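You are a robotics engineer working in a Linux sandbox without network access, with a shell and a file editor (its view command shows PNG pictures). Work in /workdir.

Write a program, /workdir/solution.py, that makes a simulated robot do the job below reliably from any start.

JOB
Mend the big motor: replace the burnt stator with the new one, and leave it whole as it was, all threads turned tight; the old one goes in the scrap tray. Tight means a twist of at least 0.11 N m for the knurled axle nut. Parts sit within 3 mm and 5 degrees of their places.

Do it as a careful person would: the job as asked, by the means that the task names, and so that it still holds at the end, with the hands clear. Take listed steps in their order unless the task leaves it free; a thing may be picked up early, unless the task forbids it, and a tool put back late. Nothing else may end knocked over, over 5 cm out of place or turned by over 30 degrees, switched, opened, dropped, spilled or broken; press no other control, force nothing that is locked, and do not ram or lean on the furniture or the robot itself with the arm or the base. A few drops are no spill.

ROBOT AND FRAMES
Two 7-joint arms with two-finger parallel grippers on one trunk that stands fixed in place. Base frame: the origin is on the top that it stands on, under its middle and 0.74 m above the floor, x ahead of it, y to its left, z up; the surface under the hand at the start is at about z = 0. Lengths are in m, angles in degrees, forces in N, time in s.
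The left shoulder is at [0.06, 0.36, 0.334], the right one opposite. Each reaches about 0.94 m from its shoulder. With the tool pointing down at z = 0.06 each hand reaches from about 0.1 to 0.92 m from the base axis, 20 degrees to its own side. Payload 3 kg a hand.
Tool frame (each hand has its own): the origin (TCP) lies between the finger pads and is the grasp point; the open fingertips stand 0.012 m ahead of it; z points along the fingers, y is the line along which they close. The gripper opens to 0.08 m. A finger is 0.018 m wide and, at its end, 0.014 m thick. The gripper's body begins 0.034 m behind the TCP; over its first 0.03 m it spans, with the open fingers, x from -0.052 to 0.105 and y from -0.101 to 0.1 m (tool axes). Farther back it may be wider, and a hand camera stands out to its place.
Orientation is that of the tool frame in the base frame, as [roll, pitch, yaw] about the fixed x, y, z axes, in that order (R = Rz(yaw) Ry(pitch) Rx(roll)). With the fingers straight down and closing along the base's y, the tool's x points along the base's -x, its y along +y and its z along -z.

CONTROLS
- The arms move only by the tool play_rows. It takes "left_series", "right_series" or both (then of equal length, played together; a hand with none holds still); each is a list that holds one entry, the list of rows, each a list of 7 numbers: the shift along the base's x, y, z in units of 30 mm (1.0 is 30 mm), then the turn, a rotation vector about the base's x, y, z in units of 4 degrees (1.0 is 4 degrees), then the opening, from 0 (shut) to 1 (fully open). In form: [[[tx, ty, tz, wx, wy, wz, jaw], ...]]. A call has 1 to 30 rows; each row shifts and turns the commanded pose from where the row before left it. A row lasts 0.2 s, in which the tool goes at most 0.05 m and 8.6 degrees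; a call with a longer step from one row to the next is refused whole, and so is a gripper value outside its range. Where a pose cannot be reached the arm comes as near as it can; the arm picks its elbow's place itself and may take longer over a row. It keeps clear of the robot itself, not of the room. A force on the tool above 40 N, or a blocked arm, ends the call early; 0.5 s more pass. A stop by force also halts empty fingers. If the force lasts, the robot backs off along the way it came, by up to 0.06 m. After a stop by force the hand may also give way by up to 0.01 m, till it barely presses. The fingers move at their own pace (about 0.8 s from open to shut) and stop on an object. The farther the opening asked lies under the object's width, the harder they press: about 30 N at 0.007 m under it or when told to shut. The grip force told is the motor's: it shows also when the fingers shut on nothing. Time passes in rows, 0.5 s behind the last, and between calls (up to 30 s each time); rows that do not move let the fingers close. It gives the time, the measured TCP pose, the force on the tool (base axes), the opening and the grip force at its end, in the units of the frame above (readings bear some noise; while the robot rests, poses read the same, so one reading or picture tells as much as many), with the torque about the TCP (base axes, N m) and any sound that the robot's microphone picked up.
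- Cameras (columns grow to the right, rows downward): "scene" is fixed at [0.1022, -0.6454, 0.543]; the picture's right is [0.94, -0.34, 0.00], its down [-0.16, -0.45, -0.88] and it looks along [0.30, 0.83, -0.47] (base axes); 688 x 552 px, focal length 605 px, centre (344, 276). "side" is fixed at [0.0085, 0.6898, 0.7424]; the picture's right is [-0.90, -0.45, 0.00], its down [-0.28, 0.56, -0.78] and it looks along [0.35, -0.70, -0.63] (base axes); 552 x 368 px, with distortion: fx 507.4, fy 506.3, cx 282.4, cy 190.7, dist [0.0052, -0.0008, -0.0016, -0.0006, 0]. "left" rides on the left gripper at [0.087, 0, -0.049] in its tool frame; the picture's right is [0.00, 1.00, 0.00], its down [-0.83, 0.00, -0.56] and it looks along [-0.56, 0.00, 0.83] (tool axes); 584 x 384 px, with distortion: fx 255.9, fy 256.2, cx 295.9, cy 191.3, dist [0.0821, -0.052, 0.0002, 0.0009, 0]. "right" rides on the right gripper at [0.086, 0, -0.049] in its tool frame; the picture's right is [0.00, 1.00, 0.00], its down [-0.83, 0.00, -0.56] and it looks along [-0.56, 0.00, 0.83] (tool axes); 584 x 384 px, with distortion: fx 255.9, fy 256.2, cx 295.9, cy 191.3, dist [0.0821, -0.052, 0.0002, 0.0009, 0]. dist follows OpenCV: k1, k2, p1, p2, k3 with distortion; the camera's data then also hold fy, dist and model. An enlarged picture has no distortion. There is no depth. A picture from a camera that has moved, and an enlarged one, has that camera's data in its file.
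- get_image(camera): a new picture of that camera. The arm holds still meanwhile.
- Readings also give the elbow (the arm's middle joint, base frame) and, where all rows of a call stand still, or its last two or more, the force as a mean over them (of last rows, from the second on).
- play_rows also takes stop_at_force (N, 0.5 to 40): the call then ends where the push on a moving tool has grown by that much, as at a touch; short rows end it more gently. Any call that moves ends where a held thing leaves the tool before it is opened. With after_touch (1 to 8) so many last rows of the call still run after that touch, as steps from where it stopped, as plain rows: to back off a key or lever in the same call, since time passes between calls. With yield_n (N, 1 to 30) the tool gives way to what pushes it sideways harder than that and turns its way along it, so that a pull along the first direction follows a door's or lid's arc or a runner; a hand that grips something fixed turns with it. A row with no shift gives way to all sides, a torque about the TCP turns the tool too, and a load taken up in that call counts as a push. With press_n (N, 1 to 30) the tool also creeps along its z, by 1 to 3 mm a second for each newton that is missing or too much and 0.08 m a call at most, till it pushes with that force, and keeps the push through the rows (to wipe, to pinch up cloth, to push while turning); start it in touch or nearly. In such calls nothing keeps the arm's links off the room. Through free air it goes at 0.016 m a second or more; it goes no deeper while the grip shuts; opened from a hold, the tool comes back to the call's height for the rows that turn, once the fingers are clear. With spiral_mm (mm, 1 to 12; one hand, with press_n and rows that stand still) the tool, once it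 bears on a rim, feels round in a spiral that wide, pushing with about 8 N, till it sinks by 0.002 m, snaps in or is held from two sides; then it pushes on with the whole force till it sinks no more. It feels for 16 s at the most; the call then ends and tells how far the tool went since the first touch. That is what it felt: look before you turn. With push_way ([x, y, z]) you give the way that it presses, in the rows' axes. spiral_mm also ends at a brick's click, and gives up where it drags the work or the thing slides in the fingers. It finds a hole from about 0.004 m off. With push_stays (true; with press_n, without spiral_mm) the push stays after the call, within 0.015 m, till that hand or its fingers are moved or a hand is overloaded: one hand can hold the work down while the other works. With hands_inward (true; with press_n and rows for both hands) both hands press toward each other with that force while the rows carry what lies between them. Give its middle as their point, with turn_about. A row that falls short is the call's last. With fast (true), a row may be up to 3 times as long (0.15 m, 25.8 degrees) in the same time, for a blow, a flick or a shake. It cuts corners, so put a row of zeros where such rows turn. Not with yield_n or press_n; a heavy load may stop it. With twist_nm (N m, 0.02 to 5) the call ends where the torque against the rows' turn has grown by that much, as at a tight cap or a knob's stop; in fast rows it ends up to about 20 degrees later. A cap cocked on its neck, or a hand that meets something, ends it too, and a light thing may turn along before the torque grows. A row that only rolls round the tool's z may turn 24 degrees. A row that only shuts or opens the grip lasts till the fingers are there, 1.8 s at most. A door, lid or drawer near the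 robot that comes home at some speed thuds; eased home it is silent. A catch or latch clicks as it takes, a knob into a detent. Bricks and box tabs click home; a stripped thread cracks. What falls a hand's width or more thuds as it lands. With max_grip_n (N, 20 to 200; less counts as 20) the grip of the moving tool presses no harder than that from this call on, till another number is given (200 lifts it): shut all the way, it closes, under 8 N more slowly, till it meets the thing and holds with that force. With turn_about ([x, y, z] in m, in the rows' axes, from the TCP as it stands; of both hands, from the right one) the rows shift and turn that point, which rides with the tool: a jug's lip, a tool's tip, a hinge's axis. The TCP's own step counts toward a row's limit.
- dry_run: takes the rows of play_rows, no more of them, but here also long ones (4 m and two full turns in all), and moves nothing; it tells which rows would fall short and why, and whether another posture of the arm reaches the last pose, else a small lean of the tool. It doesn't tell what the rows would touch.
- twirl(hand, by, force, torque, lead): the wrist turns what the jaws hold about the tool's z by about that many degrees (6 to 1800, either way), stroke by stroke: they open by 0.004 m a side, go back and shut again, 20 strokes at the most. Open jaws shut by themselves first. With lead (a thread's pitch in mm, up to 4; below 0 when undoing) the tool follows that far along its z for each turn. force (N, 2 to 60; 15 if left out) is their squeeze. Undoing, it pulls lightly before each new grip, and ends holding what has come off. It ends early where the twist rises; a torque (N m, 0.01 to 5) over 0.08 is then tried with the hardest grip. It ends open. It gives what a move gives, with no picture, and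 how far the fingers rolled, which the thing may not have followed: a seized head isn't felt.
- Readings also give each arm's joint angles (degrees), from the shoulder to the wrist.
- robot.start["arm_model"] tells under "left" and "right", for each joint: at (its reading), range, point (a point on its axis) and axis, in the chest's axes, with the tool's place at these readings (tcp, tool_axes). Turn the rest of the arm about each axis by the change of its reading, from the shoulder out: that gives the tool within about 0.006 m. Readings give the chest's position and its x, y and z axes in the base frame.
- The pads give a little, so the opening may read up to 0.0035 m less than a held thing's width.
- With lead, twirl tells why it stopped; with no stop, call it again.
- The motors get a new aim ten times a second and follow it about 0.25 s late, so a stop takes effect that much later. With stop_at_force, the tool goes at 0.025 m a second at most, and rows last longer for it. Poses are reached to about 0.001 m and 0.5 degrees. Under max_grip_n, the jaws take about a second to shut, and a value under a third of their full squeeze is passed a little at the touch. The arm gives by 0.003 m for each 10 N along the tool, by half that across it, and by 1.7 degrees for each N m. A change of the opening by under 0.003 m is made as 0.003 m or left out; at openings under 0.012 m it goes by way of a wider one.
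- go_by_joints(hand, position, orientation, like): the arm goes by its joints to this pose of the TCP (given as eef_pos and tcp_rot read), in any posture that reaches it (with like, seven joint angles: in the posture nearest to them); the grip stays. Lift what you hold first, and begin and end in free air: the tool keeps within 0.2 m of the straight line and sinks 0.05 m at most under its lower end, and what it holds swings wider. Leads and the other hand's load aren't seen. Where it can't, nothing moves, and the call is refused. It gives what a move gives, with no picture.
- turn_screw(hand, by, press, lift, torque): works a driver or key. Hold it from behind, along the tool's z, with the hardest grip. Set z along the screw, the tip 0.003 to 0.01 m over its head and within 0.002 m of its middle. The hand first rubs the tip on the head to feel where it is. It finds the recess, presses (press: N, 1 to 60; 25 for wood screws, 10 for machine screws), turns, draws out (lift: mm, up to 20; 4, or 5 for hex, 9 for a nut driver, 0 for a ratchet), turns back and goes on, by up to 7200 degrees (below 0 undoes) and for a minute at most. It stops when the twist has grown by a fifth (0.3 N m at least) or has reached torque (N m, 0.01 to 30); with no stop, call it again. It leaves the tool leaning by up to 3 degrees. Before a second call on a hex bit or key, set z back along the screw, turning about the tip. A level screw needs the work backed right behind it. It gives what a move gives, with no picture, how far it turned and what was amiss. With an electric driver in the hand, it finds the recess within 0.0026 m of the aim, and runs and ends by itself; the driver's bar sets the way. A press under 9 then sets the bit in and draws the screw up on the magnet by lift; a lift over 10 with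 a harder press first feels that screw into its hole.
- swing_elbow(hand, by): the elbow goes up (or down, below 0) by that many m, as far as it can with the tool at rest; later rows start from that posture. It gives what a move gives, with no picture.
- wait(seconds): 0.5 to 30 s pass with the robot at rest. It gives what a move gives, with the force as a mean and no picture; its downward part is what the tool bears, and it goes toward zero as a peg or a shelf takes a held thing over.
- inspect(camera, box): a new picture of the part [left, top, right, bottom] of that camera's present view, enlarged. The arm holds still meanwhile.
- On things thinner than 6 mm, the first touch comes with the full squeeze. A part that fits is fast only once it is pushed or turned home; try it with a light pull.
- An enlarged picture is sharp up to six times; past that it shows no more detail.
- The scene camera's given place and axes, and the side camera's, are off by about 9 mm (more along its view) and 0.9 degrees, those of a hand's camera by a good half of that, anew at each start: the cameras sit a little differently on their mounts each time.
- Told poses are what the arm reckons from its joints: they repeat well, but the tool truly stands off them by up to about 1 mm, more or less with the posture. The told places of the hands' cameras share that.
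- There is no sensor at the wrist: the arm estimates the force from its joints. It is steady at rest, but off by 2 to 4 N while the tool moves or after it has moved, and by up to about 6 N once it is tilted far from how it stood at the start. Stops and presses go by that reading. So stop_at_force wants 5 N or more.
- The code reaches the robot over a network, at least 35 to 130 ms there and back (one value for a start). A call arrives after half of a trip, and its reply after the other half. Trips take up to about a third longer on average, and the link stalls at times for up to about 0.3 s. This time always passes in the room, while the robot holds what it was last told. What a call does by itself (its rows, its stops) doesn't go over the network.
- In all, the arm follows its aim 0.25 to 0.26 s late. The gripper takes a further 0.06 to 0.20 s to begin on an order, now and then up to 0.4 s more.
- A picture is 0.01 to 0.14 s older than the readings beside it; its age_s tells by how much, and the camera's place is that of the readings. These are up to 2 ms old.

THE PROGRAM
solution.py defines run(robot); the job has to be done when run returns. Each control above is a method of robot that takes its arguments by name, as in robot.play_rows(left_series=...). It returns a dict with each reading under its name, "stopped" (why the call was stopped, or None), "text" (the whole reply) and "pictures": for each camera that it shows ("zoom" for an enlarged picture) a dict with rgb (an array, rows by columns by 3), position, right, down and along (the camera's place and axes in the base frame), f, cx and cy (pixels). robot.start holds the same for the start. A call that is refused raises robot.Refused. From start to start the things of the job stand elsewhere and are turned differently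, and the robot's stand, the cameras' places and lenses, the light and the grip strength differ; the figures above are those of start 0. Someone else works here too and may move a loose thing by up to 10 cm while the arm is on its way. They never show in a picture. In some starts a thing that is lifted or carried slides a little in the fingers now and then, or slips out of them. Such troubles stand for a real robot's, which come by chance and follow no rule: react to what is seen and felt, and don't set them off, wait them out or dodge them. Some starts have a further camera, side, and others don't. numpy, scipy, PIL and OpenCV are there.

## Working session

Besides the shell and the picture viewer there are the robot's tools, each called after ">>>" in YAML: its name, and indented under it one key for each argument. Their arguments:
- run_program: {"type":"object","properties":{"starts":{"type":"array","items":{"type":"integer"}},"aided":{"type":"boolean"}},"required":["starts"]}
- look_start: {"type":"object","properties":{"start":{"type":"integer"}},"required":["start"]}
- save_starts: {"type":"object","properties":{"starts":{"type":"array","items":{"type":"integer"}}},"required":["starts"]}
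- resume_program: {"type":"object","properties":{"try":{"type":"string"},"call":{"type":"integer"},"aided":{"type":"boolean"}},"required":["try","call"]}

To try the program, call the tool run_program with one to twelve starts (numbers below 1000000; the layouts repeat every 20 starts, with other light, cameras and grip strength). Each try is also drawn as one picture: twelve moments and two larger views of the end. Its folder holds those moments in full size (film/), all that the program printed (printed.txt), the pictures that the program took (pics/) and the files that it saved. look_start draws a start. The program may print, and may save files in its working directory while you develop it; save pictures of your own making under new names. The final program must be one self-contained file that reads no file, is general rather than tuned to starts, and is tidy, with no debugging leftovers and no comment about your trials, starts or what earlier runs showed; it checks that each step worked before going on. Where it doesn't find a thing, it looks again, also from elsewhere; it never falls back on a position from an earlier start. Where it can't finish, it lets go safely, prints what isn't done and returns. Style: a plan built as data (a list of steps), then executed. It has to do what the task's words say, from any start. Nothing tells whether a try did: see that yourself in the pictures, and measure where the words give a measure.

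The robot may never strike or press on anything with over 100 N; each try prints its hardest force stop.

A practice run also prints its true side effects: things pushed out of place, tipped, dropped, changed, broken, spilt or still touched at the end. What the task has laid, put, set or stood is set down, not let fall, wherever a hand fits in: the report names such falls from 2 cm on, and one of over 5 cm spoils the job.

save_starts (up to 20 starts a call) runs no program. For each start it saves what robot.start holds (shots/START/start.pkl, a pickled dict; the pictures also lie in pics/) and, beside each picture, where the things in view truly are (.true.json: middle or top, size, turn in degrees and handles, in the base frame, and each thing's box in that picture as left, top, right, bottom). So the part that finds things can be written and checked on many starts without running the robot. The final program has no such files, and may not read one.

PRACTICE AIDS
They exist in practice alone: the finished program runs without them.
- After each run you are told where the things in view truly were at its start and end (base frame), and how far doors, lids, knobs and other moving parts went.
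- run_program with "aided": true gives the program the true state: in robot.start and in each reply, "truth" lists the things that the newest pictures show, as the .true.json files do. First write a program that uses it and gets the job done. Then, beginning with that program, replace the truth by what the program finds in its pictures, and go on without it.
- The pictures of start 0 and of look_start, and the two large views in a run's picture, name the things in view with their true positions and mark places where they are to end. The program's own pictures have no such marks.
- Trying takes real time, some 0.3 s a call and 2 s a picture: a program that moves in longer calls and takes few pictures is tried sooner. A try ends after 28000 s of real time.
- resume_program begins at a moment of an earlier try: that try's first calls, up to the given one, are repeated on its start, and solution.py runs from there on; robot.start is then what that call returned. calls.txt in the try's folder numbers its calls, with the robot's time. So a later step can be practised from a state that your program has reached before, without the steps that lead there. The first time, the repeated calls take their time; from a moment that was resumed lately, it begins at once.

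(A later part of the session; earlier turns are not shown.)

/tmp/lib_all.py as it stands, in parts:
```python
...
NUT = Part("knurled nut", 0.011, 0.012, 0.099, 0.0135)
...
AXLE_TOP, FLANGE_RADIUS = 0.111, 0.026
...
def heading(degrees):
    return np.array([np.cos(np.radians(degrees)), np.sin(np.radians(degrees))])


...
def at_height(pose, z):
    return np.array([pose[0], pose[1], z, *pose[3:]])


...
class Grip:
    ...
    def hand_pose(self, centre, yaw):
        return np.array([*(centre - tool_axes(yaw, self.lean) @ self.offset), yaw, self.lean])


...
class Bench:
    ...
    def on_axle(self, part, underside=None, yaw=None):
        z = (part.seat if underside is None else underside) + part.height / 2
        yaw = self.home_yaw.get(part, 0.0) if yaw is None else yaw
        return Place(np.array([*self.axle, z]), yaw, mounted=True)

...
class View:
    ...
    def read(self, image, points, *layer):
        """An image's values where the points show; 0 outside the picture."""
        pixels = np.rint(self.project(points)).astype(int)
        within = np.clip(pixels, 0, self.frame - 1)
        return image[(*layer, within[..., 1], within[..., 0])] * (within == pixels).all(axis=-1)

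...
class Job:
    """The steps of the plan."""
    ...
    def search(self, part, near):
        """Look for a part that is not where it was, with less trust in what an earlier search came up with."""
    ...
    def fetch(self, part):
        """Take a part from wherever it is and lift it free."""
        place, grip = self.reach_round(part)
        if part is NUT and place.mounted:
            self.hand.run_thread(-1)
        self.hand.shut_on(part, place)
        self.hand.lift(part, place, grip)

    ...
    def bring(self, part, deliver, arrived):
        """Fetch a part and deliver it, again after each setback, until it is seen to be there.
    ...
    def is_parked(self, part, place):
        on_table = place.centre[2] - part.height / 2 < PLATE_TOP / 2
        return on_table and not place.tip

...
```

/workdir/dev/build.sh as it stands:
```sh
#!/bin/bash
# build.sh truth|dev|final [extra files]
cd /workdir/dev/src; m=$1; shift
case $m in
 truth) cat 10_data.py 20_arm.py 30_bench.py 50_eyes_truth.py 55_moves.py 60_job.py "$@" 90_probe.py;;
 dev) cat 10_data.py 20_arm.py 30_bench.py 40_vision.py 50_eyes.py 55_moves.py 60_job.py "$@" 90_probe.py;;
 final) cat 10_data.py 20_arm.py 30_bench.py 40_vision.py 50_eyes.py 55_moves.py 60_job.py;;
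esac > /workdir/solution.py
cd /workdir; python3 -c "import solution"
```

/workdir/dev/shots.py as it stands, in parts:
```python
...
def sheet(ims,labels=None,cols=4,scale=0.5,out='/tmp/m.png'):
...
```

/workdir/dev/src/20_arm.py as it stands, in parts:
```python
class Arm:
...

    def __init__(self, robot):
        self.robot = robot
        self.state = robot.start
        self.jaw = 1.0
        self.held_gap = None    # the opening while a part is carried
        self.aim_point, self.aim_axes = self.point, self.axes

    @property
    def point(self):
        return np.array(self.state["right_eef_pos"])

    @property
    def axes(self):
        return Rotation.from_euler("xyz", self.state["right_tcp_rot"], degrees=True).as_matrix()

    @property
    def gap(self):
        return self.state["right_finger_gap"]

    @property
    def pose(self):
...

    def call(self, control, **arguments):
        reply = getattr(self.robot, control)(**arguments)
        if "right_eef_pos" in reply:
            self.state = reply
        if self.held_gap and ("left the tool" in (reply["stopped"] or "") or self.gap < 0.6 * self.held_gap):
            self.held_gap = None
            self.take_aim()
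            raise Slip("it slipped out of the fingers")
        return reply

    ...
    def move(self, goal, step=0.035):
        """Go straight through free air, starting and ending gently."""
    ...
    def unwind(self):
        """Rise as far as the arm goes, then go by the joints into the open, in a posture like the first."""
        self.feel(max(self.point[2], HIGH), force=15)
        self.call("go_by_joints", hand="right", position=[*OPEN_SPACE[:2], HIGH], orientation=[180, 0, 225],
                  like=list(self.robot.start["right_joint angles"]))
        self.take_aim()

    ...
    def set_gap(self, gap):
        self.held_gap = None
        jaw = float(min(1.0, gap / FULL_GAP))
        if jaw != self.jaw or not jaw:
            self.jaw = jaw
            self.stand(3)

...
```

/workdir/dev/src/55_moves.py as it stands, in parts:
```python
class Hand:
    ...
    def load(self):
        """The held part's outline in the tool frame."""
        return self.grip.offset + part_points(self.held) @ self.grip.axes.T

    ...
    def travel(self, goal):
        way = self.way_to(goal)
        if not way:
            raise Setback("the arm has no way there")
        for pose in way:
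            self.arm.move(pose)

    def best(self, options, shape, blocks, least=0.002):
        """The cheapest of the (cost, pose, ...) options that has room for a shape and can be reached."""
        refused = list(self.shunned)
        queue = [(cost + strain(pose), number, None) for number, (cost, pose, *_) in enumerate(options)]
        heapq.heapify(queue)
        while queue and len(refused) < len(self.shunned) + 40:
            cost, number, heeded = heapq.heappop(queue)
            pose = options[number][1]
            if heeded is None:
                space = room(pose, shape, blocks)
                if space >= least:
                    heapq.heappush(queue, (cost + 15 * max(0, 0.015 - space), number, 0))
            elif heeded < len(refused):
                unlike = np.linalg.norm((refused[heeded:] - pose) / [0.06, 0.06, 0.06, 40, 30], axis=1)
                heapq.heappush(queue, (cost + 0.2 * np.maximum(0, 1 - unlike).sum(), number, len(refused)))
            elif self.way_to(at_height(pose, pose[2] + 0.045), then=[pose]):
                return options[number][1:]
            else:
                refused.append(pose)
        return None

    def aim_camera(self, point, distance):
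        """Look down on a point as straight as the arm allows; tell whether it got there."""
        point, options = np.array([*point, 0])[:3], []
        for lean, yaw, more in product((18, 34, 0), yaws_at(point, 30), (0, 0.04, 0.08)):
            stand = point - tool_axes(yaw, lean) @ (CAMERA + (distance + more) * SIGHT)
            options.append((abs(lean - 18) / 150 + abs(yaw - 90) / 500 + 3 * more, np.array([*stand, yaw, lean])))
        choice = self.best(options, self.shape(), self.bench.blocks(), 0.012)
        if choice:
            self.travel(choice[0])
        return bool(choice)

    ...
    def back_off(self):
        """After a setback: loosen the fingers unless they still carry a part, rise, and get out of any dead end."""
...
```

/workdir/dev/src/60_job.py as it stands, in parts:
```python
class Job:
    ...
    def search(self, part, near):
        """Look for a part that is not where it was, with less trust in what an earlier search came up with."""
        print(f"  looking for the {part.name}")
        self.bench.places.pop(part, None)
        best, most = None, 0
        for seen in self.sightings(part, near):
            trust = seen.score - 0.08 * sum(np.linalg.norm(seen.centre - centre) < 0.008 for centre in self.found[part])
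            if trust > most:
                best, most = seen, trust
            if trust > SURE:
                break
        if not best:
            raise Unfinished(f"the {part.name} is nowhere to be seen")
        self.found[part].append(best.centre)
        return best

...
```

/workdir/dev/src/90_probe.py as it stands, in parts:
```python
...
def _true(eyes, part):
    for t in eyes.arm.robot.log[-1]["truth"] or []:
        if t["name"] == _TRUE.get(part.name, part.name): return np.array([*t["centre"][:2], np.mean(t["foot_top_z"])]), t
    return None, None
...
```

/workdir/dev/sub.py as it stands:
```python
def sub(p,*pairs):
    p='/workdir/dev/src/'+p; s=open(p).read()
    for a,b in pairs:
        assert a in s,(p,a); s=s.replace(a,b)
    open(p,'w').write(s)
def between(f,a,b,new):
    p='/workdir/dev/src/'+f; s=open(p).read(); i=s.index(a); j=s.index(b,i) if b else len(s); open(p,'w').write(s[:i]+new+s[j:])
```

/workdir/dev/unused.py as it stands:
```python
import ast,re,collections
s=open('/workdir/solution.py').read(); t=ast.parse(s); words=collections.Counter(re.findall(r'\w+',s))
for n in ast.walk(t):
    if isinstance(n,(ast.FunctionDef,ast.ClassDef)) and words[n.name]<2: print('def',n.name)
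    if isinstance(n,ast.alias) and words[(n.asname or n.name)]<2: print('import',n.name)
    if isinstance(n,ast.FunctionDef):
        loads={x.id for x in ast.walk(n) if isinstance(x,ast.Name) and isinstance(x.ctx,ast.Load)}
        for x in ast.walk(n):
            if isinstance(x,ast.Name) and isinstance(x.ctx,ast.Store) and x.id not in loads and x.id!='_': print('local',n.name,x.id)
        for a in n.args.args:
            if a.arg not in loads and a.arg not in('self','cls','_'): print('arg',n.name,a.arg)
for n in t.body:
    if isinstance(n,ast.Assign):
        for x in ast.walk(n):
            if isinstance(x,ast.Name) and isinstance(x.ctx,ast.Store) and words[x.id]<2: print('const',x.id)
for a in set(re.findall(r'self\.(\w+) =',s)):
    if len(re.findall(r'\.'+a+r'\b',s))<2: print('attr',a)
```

```bash
cd /workdir/runs; python3 - <<'E'
import glob,re,os,numpy as np
rows=[];tries=0;flip=0
for d in sorted(glob.glob('0[2-4][0-9]_*')):
    if d[:3]<'024' or not os.path.exists(d+'/trace.txt'): continue
    T=open(d+'/trace.txt',errors='ignore').read().split('\n'); log=open(d+'/log.txt',errors='ignore').read().split('\n'); tries+=1
    q3=[int(m.split(',')[2]) for m in re.findall(r'q=\[(.*?)\]','\n'.join(T))]
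    if d[:3] in('040','041','048') and max(map(abs,q3))>110: print('wound',d,max(q3),sum(abs(q)>110 for q in q3),len(q3))
    slips=[l for l in T if 'held thing left' in l]
    idx=[i for i,l in enumerate(log) if 'slipped out' in l]
    if len(slips)!=len(idx): continue
    for l,i in zip(slips,idx):
        p=np.array(re.search(r'p=\[(.*?)\]',l).group(1).split(','),float); part=log[i].split(':')[0].strip()
        step=[x for x in log[:i] if x.startswith('step')][-1].split(':')[0][5:]
        nxt=[m for x in log[i:] for m in [re.search(r'\.place \d+ '+part+r' \(array\(\[(.*?)\]\), (\S+), (\S+), (\w+)\)',x)] if m][:2]
        e=nxt and nxt[-1]; c=np.array(e.group(1).split(','),float) if e else p*np.nan
        rows.append((part,'off' if int(step)<13 else 'on',l.split()[3 if l.split()[1]=='t=' else 2+0][:0]+re.search(r'play\S*<(\w+)<(\w+)<',l).group(2),round(p[2],2),round(np.linalg.norm(c[:2]-p[:2]),2),e and e.group(3),e and e.group(4)[0]))
print(tries,len(rows))
for part in sorted({r[0] for r in rows}): print(part,[ ' '.join(map(str,r[1:])) for r in rows if r[0]==part])
E
```

```text
wound 040_start74 164 122 169
wound 041_start74 164 233 266
wound 041_start94 128 7 262
wound 048_start110 151 69 254
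wound 048_start113 151 99 337
wound 048_start116 146 77 277
wound 048_start118 145 67 258
wound 048_start134 164 226 260
151 54
bearing ['off travel 0.06 0.13 90 F', 'on travel 0.14 0.03 0 F', 'off set_down 0.02 0.0 0 F', 'off travel 0.04 0.0 0 F']
bell ['off lift 0.12 nan [] []', 'on travel 0.06 nan [] []', 'on travel 0.18 nan [] []', 'off lift 0.11 0.03 90 F', 'on lift 0.05 0.0 0 F', 'off travel 0.09 0.26 180 F', 'off travel 0.25 0.02 0 F', 'off travel 0.08 0.0 0 F', 'off lift 0.1 0.0 0 T', 'off travel 0.16 0.09 180 F', 'off lift 0.16 0.0 180 T', 'off lift 0.14 0.0 0 T', 'off lift 0.11 0.0 0 T', 'on travel 0.15 0.0 0 F', 'off lift 0.14 0.0 0 T']
brass collar ['on travel 0.07 0.0 0 F', 'on travel 0.14 0.01 0 F']
burnt stator ['off lift 0.04 nan [] []', 'off travel 0.06 nan [] []', 'off lift 0.04 nan [] []', 'off lift 0.12 nan [] []', 'off lift 0.04 nan [] []', 'off travel 0.31 nan [] []', 'off lift 0.1 nan [] []', 'off lift 0.08 0.0 0 T', 'off travel 0.08 0.01 0 F', 'off lift 0.11 0.0 0 T', 'off travel 0.08 0.0 90 F', 'off travel 0.14 0.01 0 F']
knurled nut ['off lift 0.14 nan [] []', 'off set_down 0.03 nan [] []', 'on travel 0.12 nan [] []', 'off lift 0.14 0.0 0 T', 'off set_down 0.02 0.12 90 F', 'off lift 0.14 0.0 11 T', 'on travel 0.09 0.0 0 F', 'on travel 0.14 0.01 0 F', 'off travel 0.09 0.0 0 F', 'on travel 0.13 0.04 0 F', 'on travel 0.14 0.11 0 F']
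new stator ['off travel 0.04 nan [] []', 'on lift 0.04 0.0 0 F']
propeller ['off travel 0.06 nan [] []', 'off travel 0.06 nan [] []', 'off lift 0.13 0.03 0 F', 'off travel 0.06 0.02 0 F', 'off lift 0.15 0.0 0 T', 'off lift 0.15 0.05 0 F']
red spacer ['off travel 0.14 nan [] []', 'on travel 0.14 nan [] []']
```

```bash
cd /workdir/dev; python3 - <<'E'
from sub import sub
sub('20_arm.py',("""    def call(self, control, **arguments):""","""    @property
    def wound_up(self):
        \"\"\"Whether the upper arm has rolled over since the start, which closes many ways to it.\"\"\"
        return abs(self.state["right_joint angles"][2] - self.robot.start["right_joint angles"][2]) > 110

    def call(self, control, **arguments):"""))
sub('55_moves.py',("""    def best(self, options, shape, blocks, least=0.002):
        \"\"\"The cheapest of the (cost, pose, ...) options that has room for a shape and can be reached.\"\"\"
""","""    def cheapest(self, options, shape, blocks, least):
        \"\"\"The cheapest of the (cost, pose, ...) options that has room for a shape and can be reached.\"\"\"
"""),
("""    def aim_camera(self, point, distance):""","""    def best(self, options, shape, blocks, least=0.002):
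        \"\"\"The cheapest option, with the arm unwound first if it reaches none as it stands.\"\"\"
        choice = self.cheapest(options, shape, blocks, least)
        if not choice and self.arm.wound_up:
            self.arm.unwind()
            choice = self.cheapest(options, shape, blocks, least)
        return choice

    def aim_camera(self, point, distance):"""),
("product((18, 34, 0), yaws_at","product((18, 34, 0, -18), yaws_at"))
E
python3 - <<'E'
import pickle
print([pickle.load(open(f'/workdir/shots/{s}/start.pkl','rb'))['right_joint angles'][2] for s in range(20)])
E
cat > src/x_nut.py <<'E'

# drop the nut from the axle's top again and again, and fetch it back each time
SAID = 14
PLAN = PLAN[:7] + [("drop", "drop")] * 5 + [("take the hand clear", "withdraw")]
def _drop(self):
    rng = np.random.default_rng(self.arm.robot.n); part = NUT
    self.fetch(part)
    way = heading(rng.uniform(0, 360)); d = rng.uniform(0.003, 0.007)
    start = self.hand.grip.hand_pose(self.bench.on_axle(part, AXLE_TOP + 0.008).centre + [*(d * way), 0], 90)
    self.hand.travel(at_height(start, start[2] + 0.02)); self.arm.move(start, step=0.01)
    self.arm.set_gap(self.arm.gap + 0.02); self.arm.call("wait", seconds=2.5)
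    self.arm.call("get_image", camera="side" if "side" in self.arm.robot.start["pictures"] else "scene")
    c, t = _true(self.eyes, part); n = self.arm.robot.n
    self.hand.back_off()
    try:
        self.bring(part, self.park, lambda p, now: self.is_parked(p, now) and p in self.found and self.hand.grip is not old) if (old := self.hand.grip) else None
    finally:
        print(f"DROP {t and (c.round(2).tolist(), t['tilt'])} calls {self.arm.robot.n - n}")
Job.drop = _drop
E
./build.sh dev x_nut.py
```

```text
[5.1, 4.5, 4.9, 5.2, 5.1, 5.1, 5.8, 6.3, 4.1, 5.0, 5.9, 5.3, 4.9, 5.1, -1.9, 4.6, 4.7, 3.6, 4.5, 4.7]
```

>>> run_program:
  starts: [61,63,66,74,77,72]
  aided: true

```text
start 61: the program ran to its end; ended at 979 s after 2173 calls; force stops 0; side effects: none; picture: runs/050_start61/film.png
truly, at the start (base frame, m): new stator middle [0.31, -0.095, 0.007], turned 17.0 degrees; motor bell middle [0.291, 0.078, 0.07], turned -90.0 degrees; large black propeller middle [0.291, 0.077, 0.108], turned -90.0 degrees; lift scrap top [0.173, -0.12, 0.004], turned -106.0 degrees; motor leaflet middle [0.59, -0.021, 0.133], turned -95.0 degrees
truly, at the end (base frame, m): new stator middle [0.31, -0.095, 0.007], turned 17.0 degrees; motor bell middle [0.291, 0.077, 0.07], turned -90.0 degrees; red spacer middle [0.291, 0.077, 0.092], turned -86.0 degrees; knurled axle nut middle [0.554, 0.387, 0.011], turned 25.0 degrees; large black propeller middle [0.176, 0.138, 0.024], turned -81.0 degrees; lift scrap top [0.173, -0.12, 0.004], turned -106.0 degrees; scrap tray middle [0.173, -0.12, 0.014], turned -106.0 degrees; motor leaflet middle [0.59, -0.021, 0.133], turned -95.0 degrees
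8 DROP ([0.25, 0.04, 0.01], 180) calls 199
9 DROP ([0.28, 0.19, 0.01], 0) calls 36
10 DROP ([0.55, 0.39, 0.01], 90) calls 1756
10 stopped: Unfinished('the hand cannot get at the knurled nut')
calls 2173, pictures 218, real 1158 s, cpu 266 s

start 63: the program ran to its end; ended at 794 s after 510 calls; force stops 0; side effects: none; picture: runs/050_start63/film.png
truly, at the start (base frame, m): new stator middle [0.183, -0.047, 0.007], turned -156.0 degrees; motor bell middle [0.241, 0.128, 0.07], turned -90.0 degrees; large black propeller middle [0.241, 0.127, 0.108], turned -90.0 degrees; lift scrap top [0.17, -0.157, 0.004], turned -78.0 degrees; motor leaflet middle [0.539, 0.212, 0.133], turned -96.0 degrees
truly, at the end (base frame, m): new stator middle [0.183, -0.047, 0.007], turned -156.0 degrees; motor bell middle [0.241, 0.127, 0.07], turned -90.0 degrees; red spacer middle [0.241, 0.128, 0.092], turned -91.0 degrees; knurled axle nut middle [0.128, 0.112, 0.006], turned 126.0 degrees; large black propeller middle [0.33, 0.03, 0.024], turned -94.0 degrees; lift scrap top [0.17, -0.157, 0.004], turned -78.0 degrees; scrap tray middle [0.17, -0.157, 0.014], turned -78.0 degrees; motor leaflet middle [0.539, 0.212, 0.133], turned -96.0 degrees
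8 DROP ([0.11, 0.21, 0.01], 0) calls 43
9 DROP ([0.16, 0.11, 0.01], 0) calls 37
10 DROP ([0.03, 0.15, 0.01], 180) calls 101
11 DROP ([0.42, 0.2, 0.01], 90) calls 66
12 DROP ([0.18, 0.13, 0.01], 154) calls 48
calls 510, pictures 143, real 558 s, cpu 139 s

start 66: the program ran to its end; ended at 643 s after 377 calls; force stops 0; side effects: none; picture: runs/050_start66/film.png
truly, at the start (base frame, m): new stator middle [0.098, -0.04, 0.007], turned -47.0 degrees; motor bell middle [0.191, 0.178, 0.07], turned -90.0 degrees; large black propeller middle [0.191, 0.178, 0.108], turned -90.0 degrees; lift scrap top [0.225, -0.014, 0.004], turned -84.0 degrees; motor leaflet middle [0.432, 0.133, 0.133], turned -81.0 degrees
truly, at the end (base frame, m): new stator middle [0.098, -0.04, 0.007], turned -47.0 degrees; motor bell middle [0.191, 0.177, 0.07], turned -90.0 degrees; red spacer middle [0.191, 0.177, 0.092], turned -89.0 degrees; knurled axle nut middle [0.529, 0.78, 0.011], turned 57.0 degrees; large black propeller middle [0.394, -0.185, 0.024], turned -140.0 degrees; lift scrap top [0.225, -0.014, 0.004], turned -84.0 degrees; motor leaflet middle [0.432, 0.133, 0.133], turned -81.0 degrees; scrap tray middle [0.225, -0.014, 0.014], turned -84.0 degrees
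8 DROP ([0.11, 0.11, 0.01], 180) calls 37
9 DROP ([0.53, 0.78, 0.01], 90) calls 175
9 stopped: Unfinished('the hand cannot get at the knurled nut')
calls 377, pictures 139, real 563 s, cpu 173 s

start 74: the program ran to its end; ended at 1005 s after 417 calls; force stops 0; side effects: none; picture: runs/050_start74/film.png
truly, at the start (base frame, m): new stator middle [0.186, 0.064, 0.007], turned -61.0 degrees; motor bell middle [0.191, 0.228, 0.07], turned -90.0 degrees; large black propeller middle [0.191, 0.227, 0.108], turned -90.0 degrees; lift scrap top [0.237, -0.051, 0.004], turned -107.0 degrees; motor leaflet middle [0.412, 0.321, 0.133], turned -76.0 degrees
truly, at the end (base frame, m): new stator middle [0.186, 0.064, 0.007], turned -61.0 degrees; brass collar middle [0.287, 0.196, 0.004], turned -160.0 degrees; ball bearing middle [0.267, 0.053, 0.004], turned -140.0 degrees; motor bell middle [0.13, 0.112, 0.02], turned -80.0 degrees; red spacer middle [0.244, 0.125, 0.007], turned -99.0 degrees; knurled axle nut middle [0.161, 0.257, 0.019], turned 51.0 degrees; large black propeller middle [0.424, 0.0, 0.024], turned -40.0 degrees; burnt stator middle [0.329, -0.116, 0.007], turned -90.0 degrees; lift scrap top [0.237, -0.051, 0.004], turned -107.0 degrees; scrap tray middle [0.237, -0.051, 0.014], turned -107.0 degrees; main board middle [0.226, -0.343, 0.019], turned -2.0 degrees; transmitter face shell middle [0.281, -0.482, 0.019], turned -88.0 degrees; blue stick gimbal middle [0.146, -0.448, 0.025], turned -95.0 degrees
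8 DROP ([0.16, 0.26, 0.02], 90) calls 270
8 stopped: Unfinished('the hand cannot get at the knurled nut')
calls 417, pictures 133, real 717 s, cpu 228 s

start 77: the program ran to its end; ended at 882 s after 2512 calls; force stops 0; side effects: none; picture: runs/050_start77/film.png
truly, at the start (base frame, m): new stator middle [0.124, 0.126, 0.007], turned -16.0 degrees; motor bell middle [0.291, 0.278, 0.07], turned -90.0 degrees; large black propeller middle [0.291, 0.278, 0.108], turned -90.0 degrees; lift scrap top [0.234, 0.033, 0.004], turned 158.0 degrees; motor leaflet middle [0.595, 0.194, 0.133], turned -90.0 degrees
truly, at the end (base frame, m): new stator middle [0.124, 0.126, 0.007], turned -16.0 degrees; motor bell middle [0.291, 0.277, 0.07], turned -90.0 degrees; red spacer middle [0.291, 0.277, 0.092], turned -90.0 degrees; knurled axle nut middle [0.298, 0.584, 0.011], turned -76.0 degrees; large black propeller middle [0.401, 0.141, 0.024], turned -100.0 degrees; lift scrap top [0.234, 0.033, 0.004], turned 158.0 degrees; scrap tray middle [0.234, 0.033, 0.014], turned 158.0 degrees; main board middle [0.326, -0.292, 0.019], turned -2.0 degrees
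8 DROP ([0.36, 0.22, 0.01], 155) calls 36
9 DROP ([0.26, 0.22, 0.01], 0) calls 62
10 DROP ([0.37, 0.16, 0.01], 90) calls 53
11 DROP ([0.3, 0.58, 0.01], 90) calls 2147
11 stopped: Unfinished('the hand cannot get at the knurled nut')
calls 2512, pictures 159, real 1132 s, cpu 189 s

start 72: the program ran to its end; ended at 1525 s after 2659 calls; force stops 0; side effects: none; picture: runs/050_start72/film.png
truly, at the start (base frame, m): new stator middle [0.33, 0.057, 0.007], turned 31.0 degrees; motor bell middle [0.241, 0.178, 0.07], turned -90.0 degrees; large black propeller middle [0.241, 0.178, 0.108], turned -90.0 degrees; lift scrap top [0.268, -0.074, 0.004], turned -132.0 degrees; motor leaflet middle [0.536, 0.159, 0.133], turned -85.0 degrees; scrap tray middle [0.268, -0.074, 0.014], turned -132.0 degrees
truly, at the end (base frame, m): new stator middle [0.33, 0.057, 0.007], turned 31.0 degrees; brass collar middle [0.241, 0.178, 0.067], turned -90.0 degrees; ball bearing middle [0.24, 0.178, 0.076], turned -90.0 degrees; motor bell middle [0.133, 0.103, 0.02], turned -100.0 degrees; red spacer middle [0.225, 0.078, 0.007], turned -80.0 degrees; knurled axle nut middle [0.209, 0.02, 0.006], turned -62.0 degrees; large black propeller middle [0.327, 0.275, 0.024], turned -78.0 degrees; burnt stator middle [0.241, 0.178, 0.056], turned -90.0 degrees; lift scrap top [0.268, -0.074, 0.004], turned -132.0 degrees; scrap tray middle [0.268, -0.074, 0.014], turned -132.0 degrees; motor leaflet middle [0.536, 0.159, 0.133], turned -85.0 degrees
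8 DROP ([0.15, 0.18, 0.01], 90) calls 89
9 DROP ([0.45, -0.04, 0.01], 90) calls 320
10 DROP ([0.24, 0.34, 0.01], 0) calls 460
11 DROP ([0.22, 0.34, 0.01], 180) calls 75
12 DROP ([0.24, 0.23, 0.01], 0) calls 1478
calls 2659, pictures 287, real 1634 s, cpu 402 s
```

```bash
cd /workdir/dev; rm -rf keep3; mkdir keep3; cp src/*.py keep3/; ./build.sh final; awk 'length>120' ../solution.py; python3 unused.py 2>&1 | tail -3; ./build.sh dev
```

```text
def run
arg is_in_tray part
```

>>> run_program:
  starts: [120,121,123,124,125,127,128,129,131,146,154,157]

```text
start 120: the program ran to its end; ended at 836 s after 424 calls; force stops 0; side effects: none; picture: runs/051_start120/film.png
truly, at the start (base frame, m): new stator middle [0.271, 0.042, 0.007], turned 165.0 degrees; motor bell middle [0.291, 0.178, 0.07], turned -90.0 degrees; large black propeller middle [0.291, 0.177, 0.108], turned -90.0 degrees; lift scrap top [0.259, -0.157, 0.004], turned -65.0 degrees; motor leaflet middle [0.582, 0.191, 0.133], turned -82.0 degrees
truly, at the end (base frame, m): new stator middle [0.291, 0.177, 0.056], turned -180.0 degrees; motor bell middle [0.291, 0.177, 0.07], turned -90.0 degrees; large black propeller middle [0.291, 0.177, 0.108], turned -90.0 degrees; burnt stator middle [0.259, -0.157, 0.011], turned -87.0 degrees; lift scrap top [0.259, -0.157, 0.004], turned -65.0 degrees; scrap tray middle [0.259, -0.157, 0.014], turned -65.0 degrees; main board middle [0.326, -0.393, 0.019], turned -2.0 degrees; motor leaflet middle [0.582, 0.191, 0.133], turned -82.0 degrees
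calls 424, pictures 74, real 468 s, cpu 35 s

start 121: the program ran to its end; ended at 869 s after 425 calls; force stops 0; side effects: none; picture: runs/051_start121/film.png
truly, at the start (base frame, m): new stator middle [0.31, -0.095, 0.007], turned 17.0 degrees; motor bell middle [0.291, 0.078, 0.07], turned -90.0 degrees; large black propeller middle [0.291, 0.077, 0.108], turned -90.0 degrees; lift scrap top [0.173, -0.12, 0.004], turned -106.0 degrees; motor leaflet middle [0.59, -0.021, 0.133], turned -95.0 degrees
truly, at the end (base frame, m): new stator middle [0.291, 0.077, 0.056], turned 30.0 degrees; motor bell middle [0.292, 0.077, 0.07], turned -89.0 degrees; large black propeller middle [0.292, 0.077, 0.108], turned -90.0 degrees; burnt stator middle [0.175, -0.121, 0.011], turned -105.0 degrees; lift scrap top [0.173, -0.12, 0.004], turned -106.0 degrees; scrap tray middle [0.173, -0.12, 0.014], turned -106.0 degrees; motor leaflet middle [0.59, -0.021, 0.133], turned -95.0 degrees
calls 425, pictures 74, real 456 s, cpu 33 s

start 123: the program ran to its end; ended at 904 s after 451 calls; force stops 0; side effects: none; picture: runs/051_start123/film.png
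truly, at the start (base frame, m): new stator middle [0.183, -0.047, 0.007], turned -156.0 degrees; motor bell middle [0.241, 0.128, 0.07], turned -90.0 degrees; large black propeller middle [0.241, 0.128, 0.108], turned -90.0 degrees; lift scrap top [0.17, -0.157, 0.004], turned -78.0 degrees; motor leaflet middle [0.539, 0.212, 0.133], turned -96.0 degrees
truly, at the end (base frame, m): new stator middle [0.241, 0.127, 0.056], turned 180.0 degrees; motor bell middle [0.241, 0.127, 0.07], turned -90.0 degrees; large black propeller middle [0.241, 0.127, 0.108], turned -90.0 degrees; burnt stator middle [0.172, -0.157, 0.011], turned -148.0 degrees; lift scrap top [0.17, -0.157, 0.004], turned -78.0 degrees; scrap tray middle [0.17, -0.157, 0.014], turned -78.0 degrees; main board middle [0.276, -0.442, 0.019], turned -2.0 degrees
calls 451, pictures 80, real 515 s, cpu 52 s

start 124: the program ran to its end; ended at 871 s after 449 calls; force stops 0; side effects: none; picture: runs/051_start124/film.png
truly, at the start (base frame, m): new stator middle [0.374, 0.044, 0.007], turned 27.0 degrees; motor bell middle [0.291, 0.178, 0.07], turned -90.0 degrees; large black propeller middle [0.291, 0.178, 0.108], turned -90.0 degrees; lift scrap top [0.19, 0.036, 0.004], turned 67.0 degrees; motor leaflet middle [0.574, 0.272, 0.133], turned -97.0 degrees
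truly, at the end (base frame, m): new stator middle [0.291, 0.177, 0.056], turned 0.0 degrees; motor bell middle [0.291, 0.177, 0.07], turned -89.0 degrees; large black propeller middle [0.291, 0.177, 0.108], turned -90.0 degrees; burnt stator middle [0.192, 0.035, 0.011], turned -114.0 degrees; lift scrap top [0.19, 0.036, 0.004], turned 67.0 degrees; scrap tray middle [0.19, 0.036, 0.014], turned 67.0 degrees; motor leaflet middle [0.574, 0.272, 0.133], turned -97.0 degrees
calls 449, pictures 79, real 476 s, cpu 37 s

start 125: the program ran to its end; ended at 860 s after 435 calls; force stops 0; side effects: none; picture: runs/051_start125/film.png
truly, at the start (base frame, m): new stator middle [0.27, 0.046, 0.007], turned -171.0 degrees; motor bell middle [0.291, 0.178, 0.07], turned -90.0 degrees; large black propeller middle [0.291, 0.177, 0.108], turned -90.0 degrees; lift scrap top [0.254, -0.089, 0.004], turned -124.0 degrees; motor leaflet middle [0.494, 0.169, 0.133], turned -95.0 degrees; scrap tray middle [0.254, -0.089, 0.014], turned -124.0 degrees
truly, at the end (base frame, m): new stator middle [0.291, 0.178, 0.056], turned 150.0 degrees; motor bell middle [0.291, 0.177, 0.07], turned -90.0 degrees; large black propeller middle [0.291, 0.177, 0.108], turned -90.0 degrees; burnt stator middle [0.255, -0.09, 0.011], turned -53.0 degrees; lift scrap top [0.254, -0.089, 0.004], turned -124.0 degrees; scrap tray middle [0.254, -0.089, 0.014], turned -124.0 degrees; motor leaflet middle [0.494, 0.169, 0.133], turned -95.0 degrees
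calls 435, pictures 74, real 474 s, cpu 34 s

start 127: the program ran to its end; ended at 839 s after 425 calls; force stops 0; side effects: none; picture: runs/051_start127/film.png
truly, at the start (base frame, m): new stator middle [0.246, 0.199, 0.007], turned -68.0 degrees; motor bell middle [0.291, 0.078, 0.07], turned -90.0 degrees; large black propeller middle [0.291, 0.077, 0.108], turned -90.0 degrees; lift scrap top [0.291, -0.17, 0.004], turned 78.0 degrees; motor leaflet middle [0.561, 0.057, 0.133], turned -110.0 degrees; scrap tray middle [0.291, -0.17, 0.014], turned 78.0 degrees
truly, at the end (base frame, m): new stator middle [0.291, 0.077, 0.056], turned 0.0 degrees; motor bell middle [0.291, 0.077, 0.07], turned -90.0 degrees; large black propeller middle [0.291, 0.077, 0.108], turned -90.0 degrees; burnt stator middle [0.29, -0.169, 0.011], turned 168.0 degrees; lift scrap top [0.291, -0.17, 0.004], turned 78.0 degrees; scrap tray middle [0.291, -0.17, 0.014], turned 78.0 degrees; motor leaflet middle [0.561, 0.057, 0.133], turned -110.0 degrees; main board middle [0.326, -0.493, 0.019], turned -2.0 degrees
calls 425, pictures 75, real 450 s, cpu 35 s

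start 128: the program ran to its end; ended at 850 s after 425 calls; force stops 0; side effects: none; picture: runs/051_start128/film.png
truly, at the start (base frame, m): new stator middle [0.214, 0.053, 0.007], turned 58.0 degrees; motor bell middle [0.241, 0.228, 0.07], turned -90.0 degrees; large black propeller middle [0.241, 0.228, 0.108], turned -90.0 degrees; lift scrap top [0.188, -0.075, 0.004], turned -75.0 degrees; motor leaflet middle [0.506, 0.091, 0.133], turned -107.0 degrees
truly, at the end (base frame, m): new stator middle [0.241, 0.228, 0.056], turned 60.0 degrees; motor bell middle [0.241, 0.227, 0.07], turned -28.0 degrees; large black propeller middle [0.241, 0.227, 0.108], turned -90.0 degrees; burnt stator middle [0.188, -0.074, 0.011], turned -80.0 degrees; lift scrap top [0.188, -0.075, 0.004], turned -75.0 degrees; scrap tray middle [0.188, -0.075, 0.014], turned -75.0 degrees; motor leaflet middle [0.506, 0.091, 0.133], turned -107.0 degrees
calls 425, pictures 74, real 463 s, cpu 32 s

start 129: the program ran to its end; ended at 845 s after 432 calls; force stops 0; side effects: none; picture: runs/051_start129/film.png
truly, at the start (base frame, m): new stator middle [0.133, 0.058, 0.007], turned 41.0 degrees; motor bell middle [0.241, 0.128, 0.07], turned -90.0 degrees; large black propeller middle [0.241, 0.127, 0.108], turned -90.0 degrees; lift scrap top [0.294, -0.111, 0.004], turned 75.0 degrees; motor leaflet middle [0.543, 0.171, 0.133], turned -85.0 degrees; scrap tray middle [0.294, -0.111, 0.014], turned 75.0 degrees
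truly, at the end (base frame, m): motor bell middle [0.241, 0.127, 0.07], turned -91.0 degrees; large black propeller middle [0.241, 0.127, 0.108], turned -89.0 degrees; burnt stator middle [0.295, -0.112, 0.011], turned -175.0 degrees; lift scrap top [0.294, -0.111, 0.004], turned 75.0 degrees; scrap tray middle [0.294, -0.111, 0.014], turned 75.0 degrees; motor leaflet middle [0.543, 0.171, 0.133], turned -85.0 degrees
calls 432, pictures 75, real 484 s, cpu 35 s

start 131: the program ran to its end; ended at 877 s after 444 calls; force stops 0; side effects: none; picture: runs/051_start131/film.png
truly, at the start (base frame, m): new stator middle [0.112, -0.069, 0.007], turned 47.0 degrees; motor bell middle [0.241, 0.128, 0.07], turned -90.0 degrees; large black propeller middle [0.241, 0.128, 0.108], turned -90.0 degrees; lift scrap top [0.223, -0.124, 0.004], turned -87.0 degrees; motor leaflet middle [0.493, 0.248, 0.133], turned -104.0 degrees
truly, at the end (base frame, m): new stator middle [0.241, 0.127, 0.056], turned 90.0 degrees; motor bell middle [0.241, 0.128, 0.07], turned -91.0 degrees; large black propeller middle [0.241, 0.128, 0.108], turned -90.0 degrees; burnt stator middle [0.223, -0.124, 0.011], turned -157.0 degrees; lift scrap top [0.223, -0.124, 0.004], turned -87.0 degrees; scrap tray middle [0.223, -0.124, 0.014], turned -87.0 degrees; motor leaflet middle [0.493, 0.248, 0.133], turned -104.0 degrees
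calls 444, pictures 80, real 463 s, cpu 38 s

start 146: the program ran to its end; ended at 883 s after 456 calls; force stops 0; side effects: none; picture: runs/051_start146/film.png
truly, at the start (base frame, m): new stator middle [0.098, -0.04, 0.007], turned -47.0 degrees; motor bell middle [0.191, 0.178, 0.07], turned -90.0 degrees; large black propeller middle [0.191, 0.177, 0.108], turned -90.0 degrees; lift scrap top [0.225, -0.015, 0.004], turned -84.0 degrees; motor leaflet middle [0.432, 0.133, 0.133], turned -81.0 degrees
truly, at the end (base frame, m): new stator middle [0.191, 0.177, 0.056], turned -30.0 degrees; motor bell middle [0.191, 0.178, 0.07], turned -87.0 degrees; large black propeller middle [0.191, 0.178, 0.108], turned -90.0 degrees; burnt stator middle [0.225, -0.013, 0.011], turned -119.0 degrees; lift scrap top [0.225, -0.015, 0.004], turned -84.0 degrees; scrap tray middle [0.225, -0.015, 0.014], turned -84.0 degrees; motor leaflet middle [0.432, 0.133, 0.133], turned -81.0 degrees
13 new stator: it slipped out of the fingers
calls 456, pictures 79, real 473 s, cpu 34 s

start 154: the program ran to its end; ended at 1261 s after 440 calls; force stops 0; side effects: none; picture: runs/051_start154/film.png
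truly, at the start (base frame, m): new stator middle [0.186, 0.064, 0.007], turned -61.0 degrees; motor bell middle [0.191, 0.228, 0.07], turned -90.0 degrees; large black propeller middle [0.191, 0.227, 0.108], turned -90.0 degrees; lift scrap top [0.237, -0.051, 0.004], turned -107.0 degrees; motor leaflet middle [0.412, 0.321, 0.133], turned -76.0 degrees
truly, at the end (base frame, m): new stator middle [0.191, 0.228, 0.056], turned -120.0 degrees; motor bell middle [0.191, 0.227, 0.07], turned -59.0 degrees; large black propeller middle [0.191, 0.227, 0.108], turned -90.0 degrees; burnt stator middle [0.237, -0.05, 0.011], turned -128.0 degrees; lift scrap top [0.237, -0.051, 0.004], turned -107.0 degrees; scrap tray middle [0.237, -0.051, 0.014], turned -107.0 degrees; motor leaflet middle [0.412, 0.321, 0.133], turned -76.0 degrees; main board middle [0.226, -0.343, 0.019], turned -2.0 degrees
calls 440, pictures 73, real 587 s, cpu 30 s

start 157: the program ran to its end; ended at 894 s after 460 calls; force stops 0; side effects: none; picture: runs/051_start157/film.png
truly, at the start (base frame, m): new stator middle [0.124, 0.126, 0.007], turned -16.0 degrees; motor bell middle [0.291, 0.278, 0.07], turned -90.0 degrees; large black propeller middle [0.291, 0.278, 0.108], turned -90.0 degrees; lift scrap top [0.234, 0.033, 0.004], turned 158.0 degrees; motor leaflet middle [0.595, 0.194, 0.133], turned -90.0 degrees
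truly, at the end (base frame, m): new stator middle [0.291, 0.277, 0.056], turned -30.0 degrees; motor bell middle [0.291, 0.278, 0.07], turned 30.0 degrees; large black propeller middle [0.291, 0.278, 0.108], turned -90.0 degrees; burnt stator middle [0.235, 0.033, 0.011], turned 1.0 degrees; lift scrap top [0.234, 0.033, 0.004], turned 158.0 degrees; scrap tray middle [0.234, 0.033, 0.014], turned 158.0 degrees; motor leaflet middle [0.595, 0.194, 0.133], turned -90.0 degrees
calls 460, pictures 80, real 472 s, cpu 37 s
```

```bash
cd /workdir/runs; for d in 051_*; do echo "$d $(grep -ac '^done' $d/log.txt) $(grep -a 'bears' $d/log.txt) | $(grep -a 'looking' $d/log.txt | sed 's/  looking for the//' | tr '\n' ',')"; done; grep -a "new stator" 051_start129/log.txt | tail -3 | cut -c1-140; python3 - <<'E'
import glob,re,numpy as np
for d in sorted(glob.glob('/workdir/runs/051_*')+glob.glob('/workdir/runs/048_*')):
    for l in open(d+'/trace.txt',errors='ignore'):
        m=re.search(r'F=\[(.*?)\]',l)
        if m and 'play<move' in l and np.linalg.norm(np.array(m.group(1).split(','),float))>7 and 'push_home' not in l: print(d[-12:],l[:170].strip())
E
cd ../dev; python3 - <<'E'
from lib import *
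L=load('051_start129'); S=[s for s in L if s['n']>200 and s['path'][2] in('measure',) and s['path'][3]=='look_at' and s['path'][4]=='bring'][-8:]
sheet([np.ascontiguousarray(s['pic']['rgb']) for s in S],[str(s['n'])+' '+s['loc']['part'] for s in S],4,.5)
E
```

```text
051_start120 1   the nut bears a twist of 0.18 N m |  new stator,
051_start121 1   the nut bears a twist of 0.18 N m |  new stator,
051_start123 1   the nut bears a twist of 0.18 N m |  new stator, propeller,
051_start124 1   the nut bears a twist of 0.18 N m |  new stator,
051_start125 1   the nut bears a twist of 0.18 N m |  new stator,
051_start127 1   the nut bears a twist of 0.18 N m |  new stator,
051_start128 1   the nut bears a twist of 0.18 N m |  new stator,
051_start129 1   the nut bears a twist of 0.18 N m |  new stator,
051_start131 1   the nut bears a twist of 0.18 N m |  new stator, bearing,
051_start146 1   the nut bears a twist of 0.18 N m |  new stator, new stator,
051_start154 1   the nut bears a twist of 0.18 N m |  new stator,
051_start157 1   the nut bears a twist of 0.18 N m |  new stator, red spacer,
  .measure new stator 0.69
  .place 255 new stator (array([0.2415, 0.1266, 0.056 ]), -180, 0, True) None
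done: the motor is whole again with the new stator, and the burnt one is in the tray
048_start111 408 t= 875.2 play_rows play<move<travel<stand_at                    p=[0.2479, 0.2572, 0.0523] r=[179.8, -35.7, -161.6] F=[8.9, -2.8, 1.7] Mz=-0.84 gap=0.0374 g=39.3 q=[
048_start111 409 t= 876.6 play_rows play<move<travel<stand_at                    p=[0.2464, 0.2568, 0.0525] r=[179.9, -35.7, -161.0] F=[19.1, -6.0, 2.9] Mz=-1.44 gap=0.0374 g=39.0 q=Traceback (most recent call last):
  File "<stdin>", line 3, in <module>
  File "/workdir/dev/shots.py", line 8, in sheet
    h=max(i.shape[0] for i in ims);w=max(i.shape[1] for i in ims);rows=(len(ims)+cols-1)//cols
ValueError: max() iterable argument is empty
```

View /tmp/m.png

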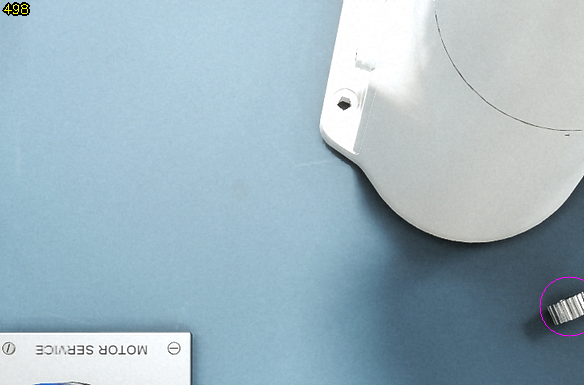

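```bash
cd /workdir/dev; python3 - <<'E'
from lib import *
L=load('051_start129'); S=[s for s in L if s['n']>200 and 'look_at' in s['path'][:5] and 'reach_round' not in s['path'][:6]][-9:]
S=S[:8]
sheet([np.ascontiguousarray(s['pic']['rgb']) for s in S],[str(s['n'])+' '+s['loc']['part'] for s in S],4,.5)
E
```

```text
(no output)
```

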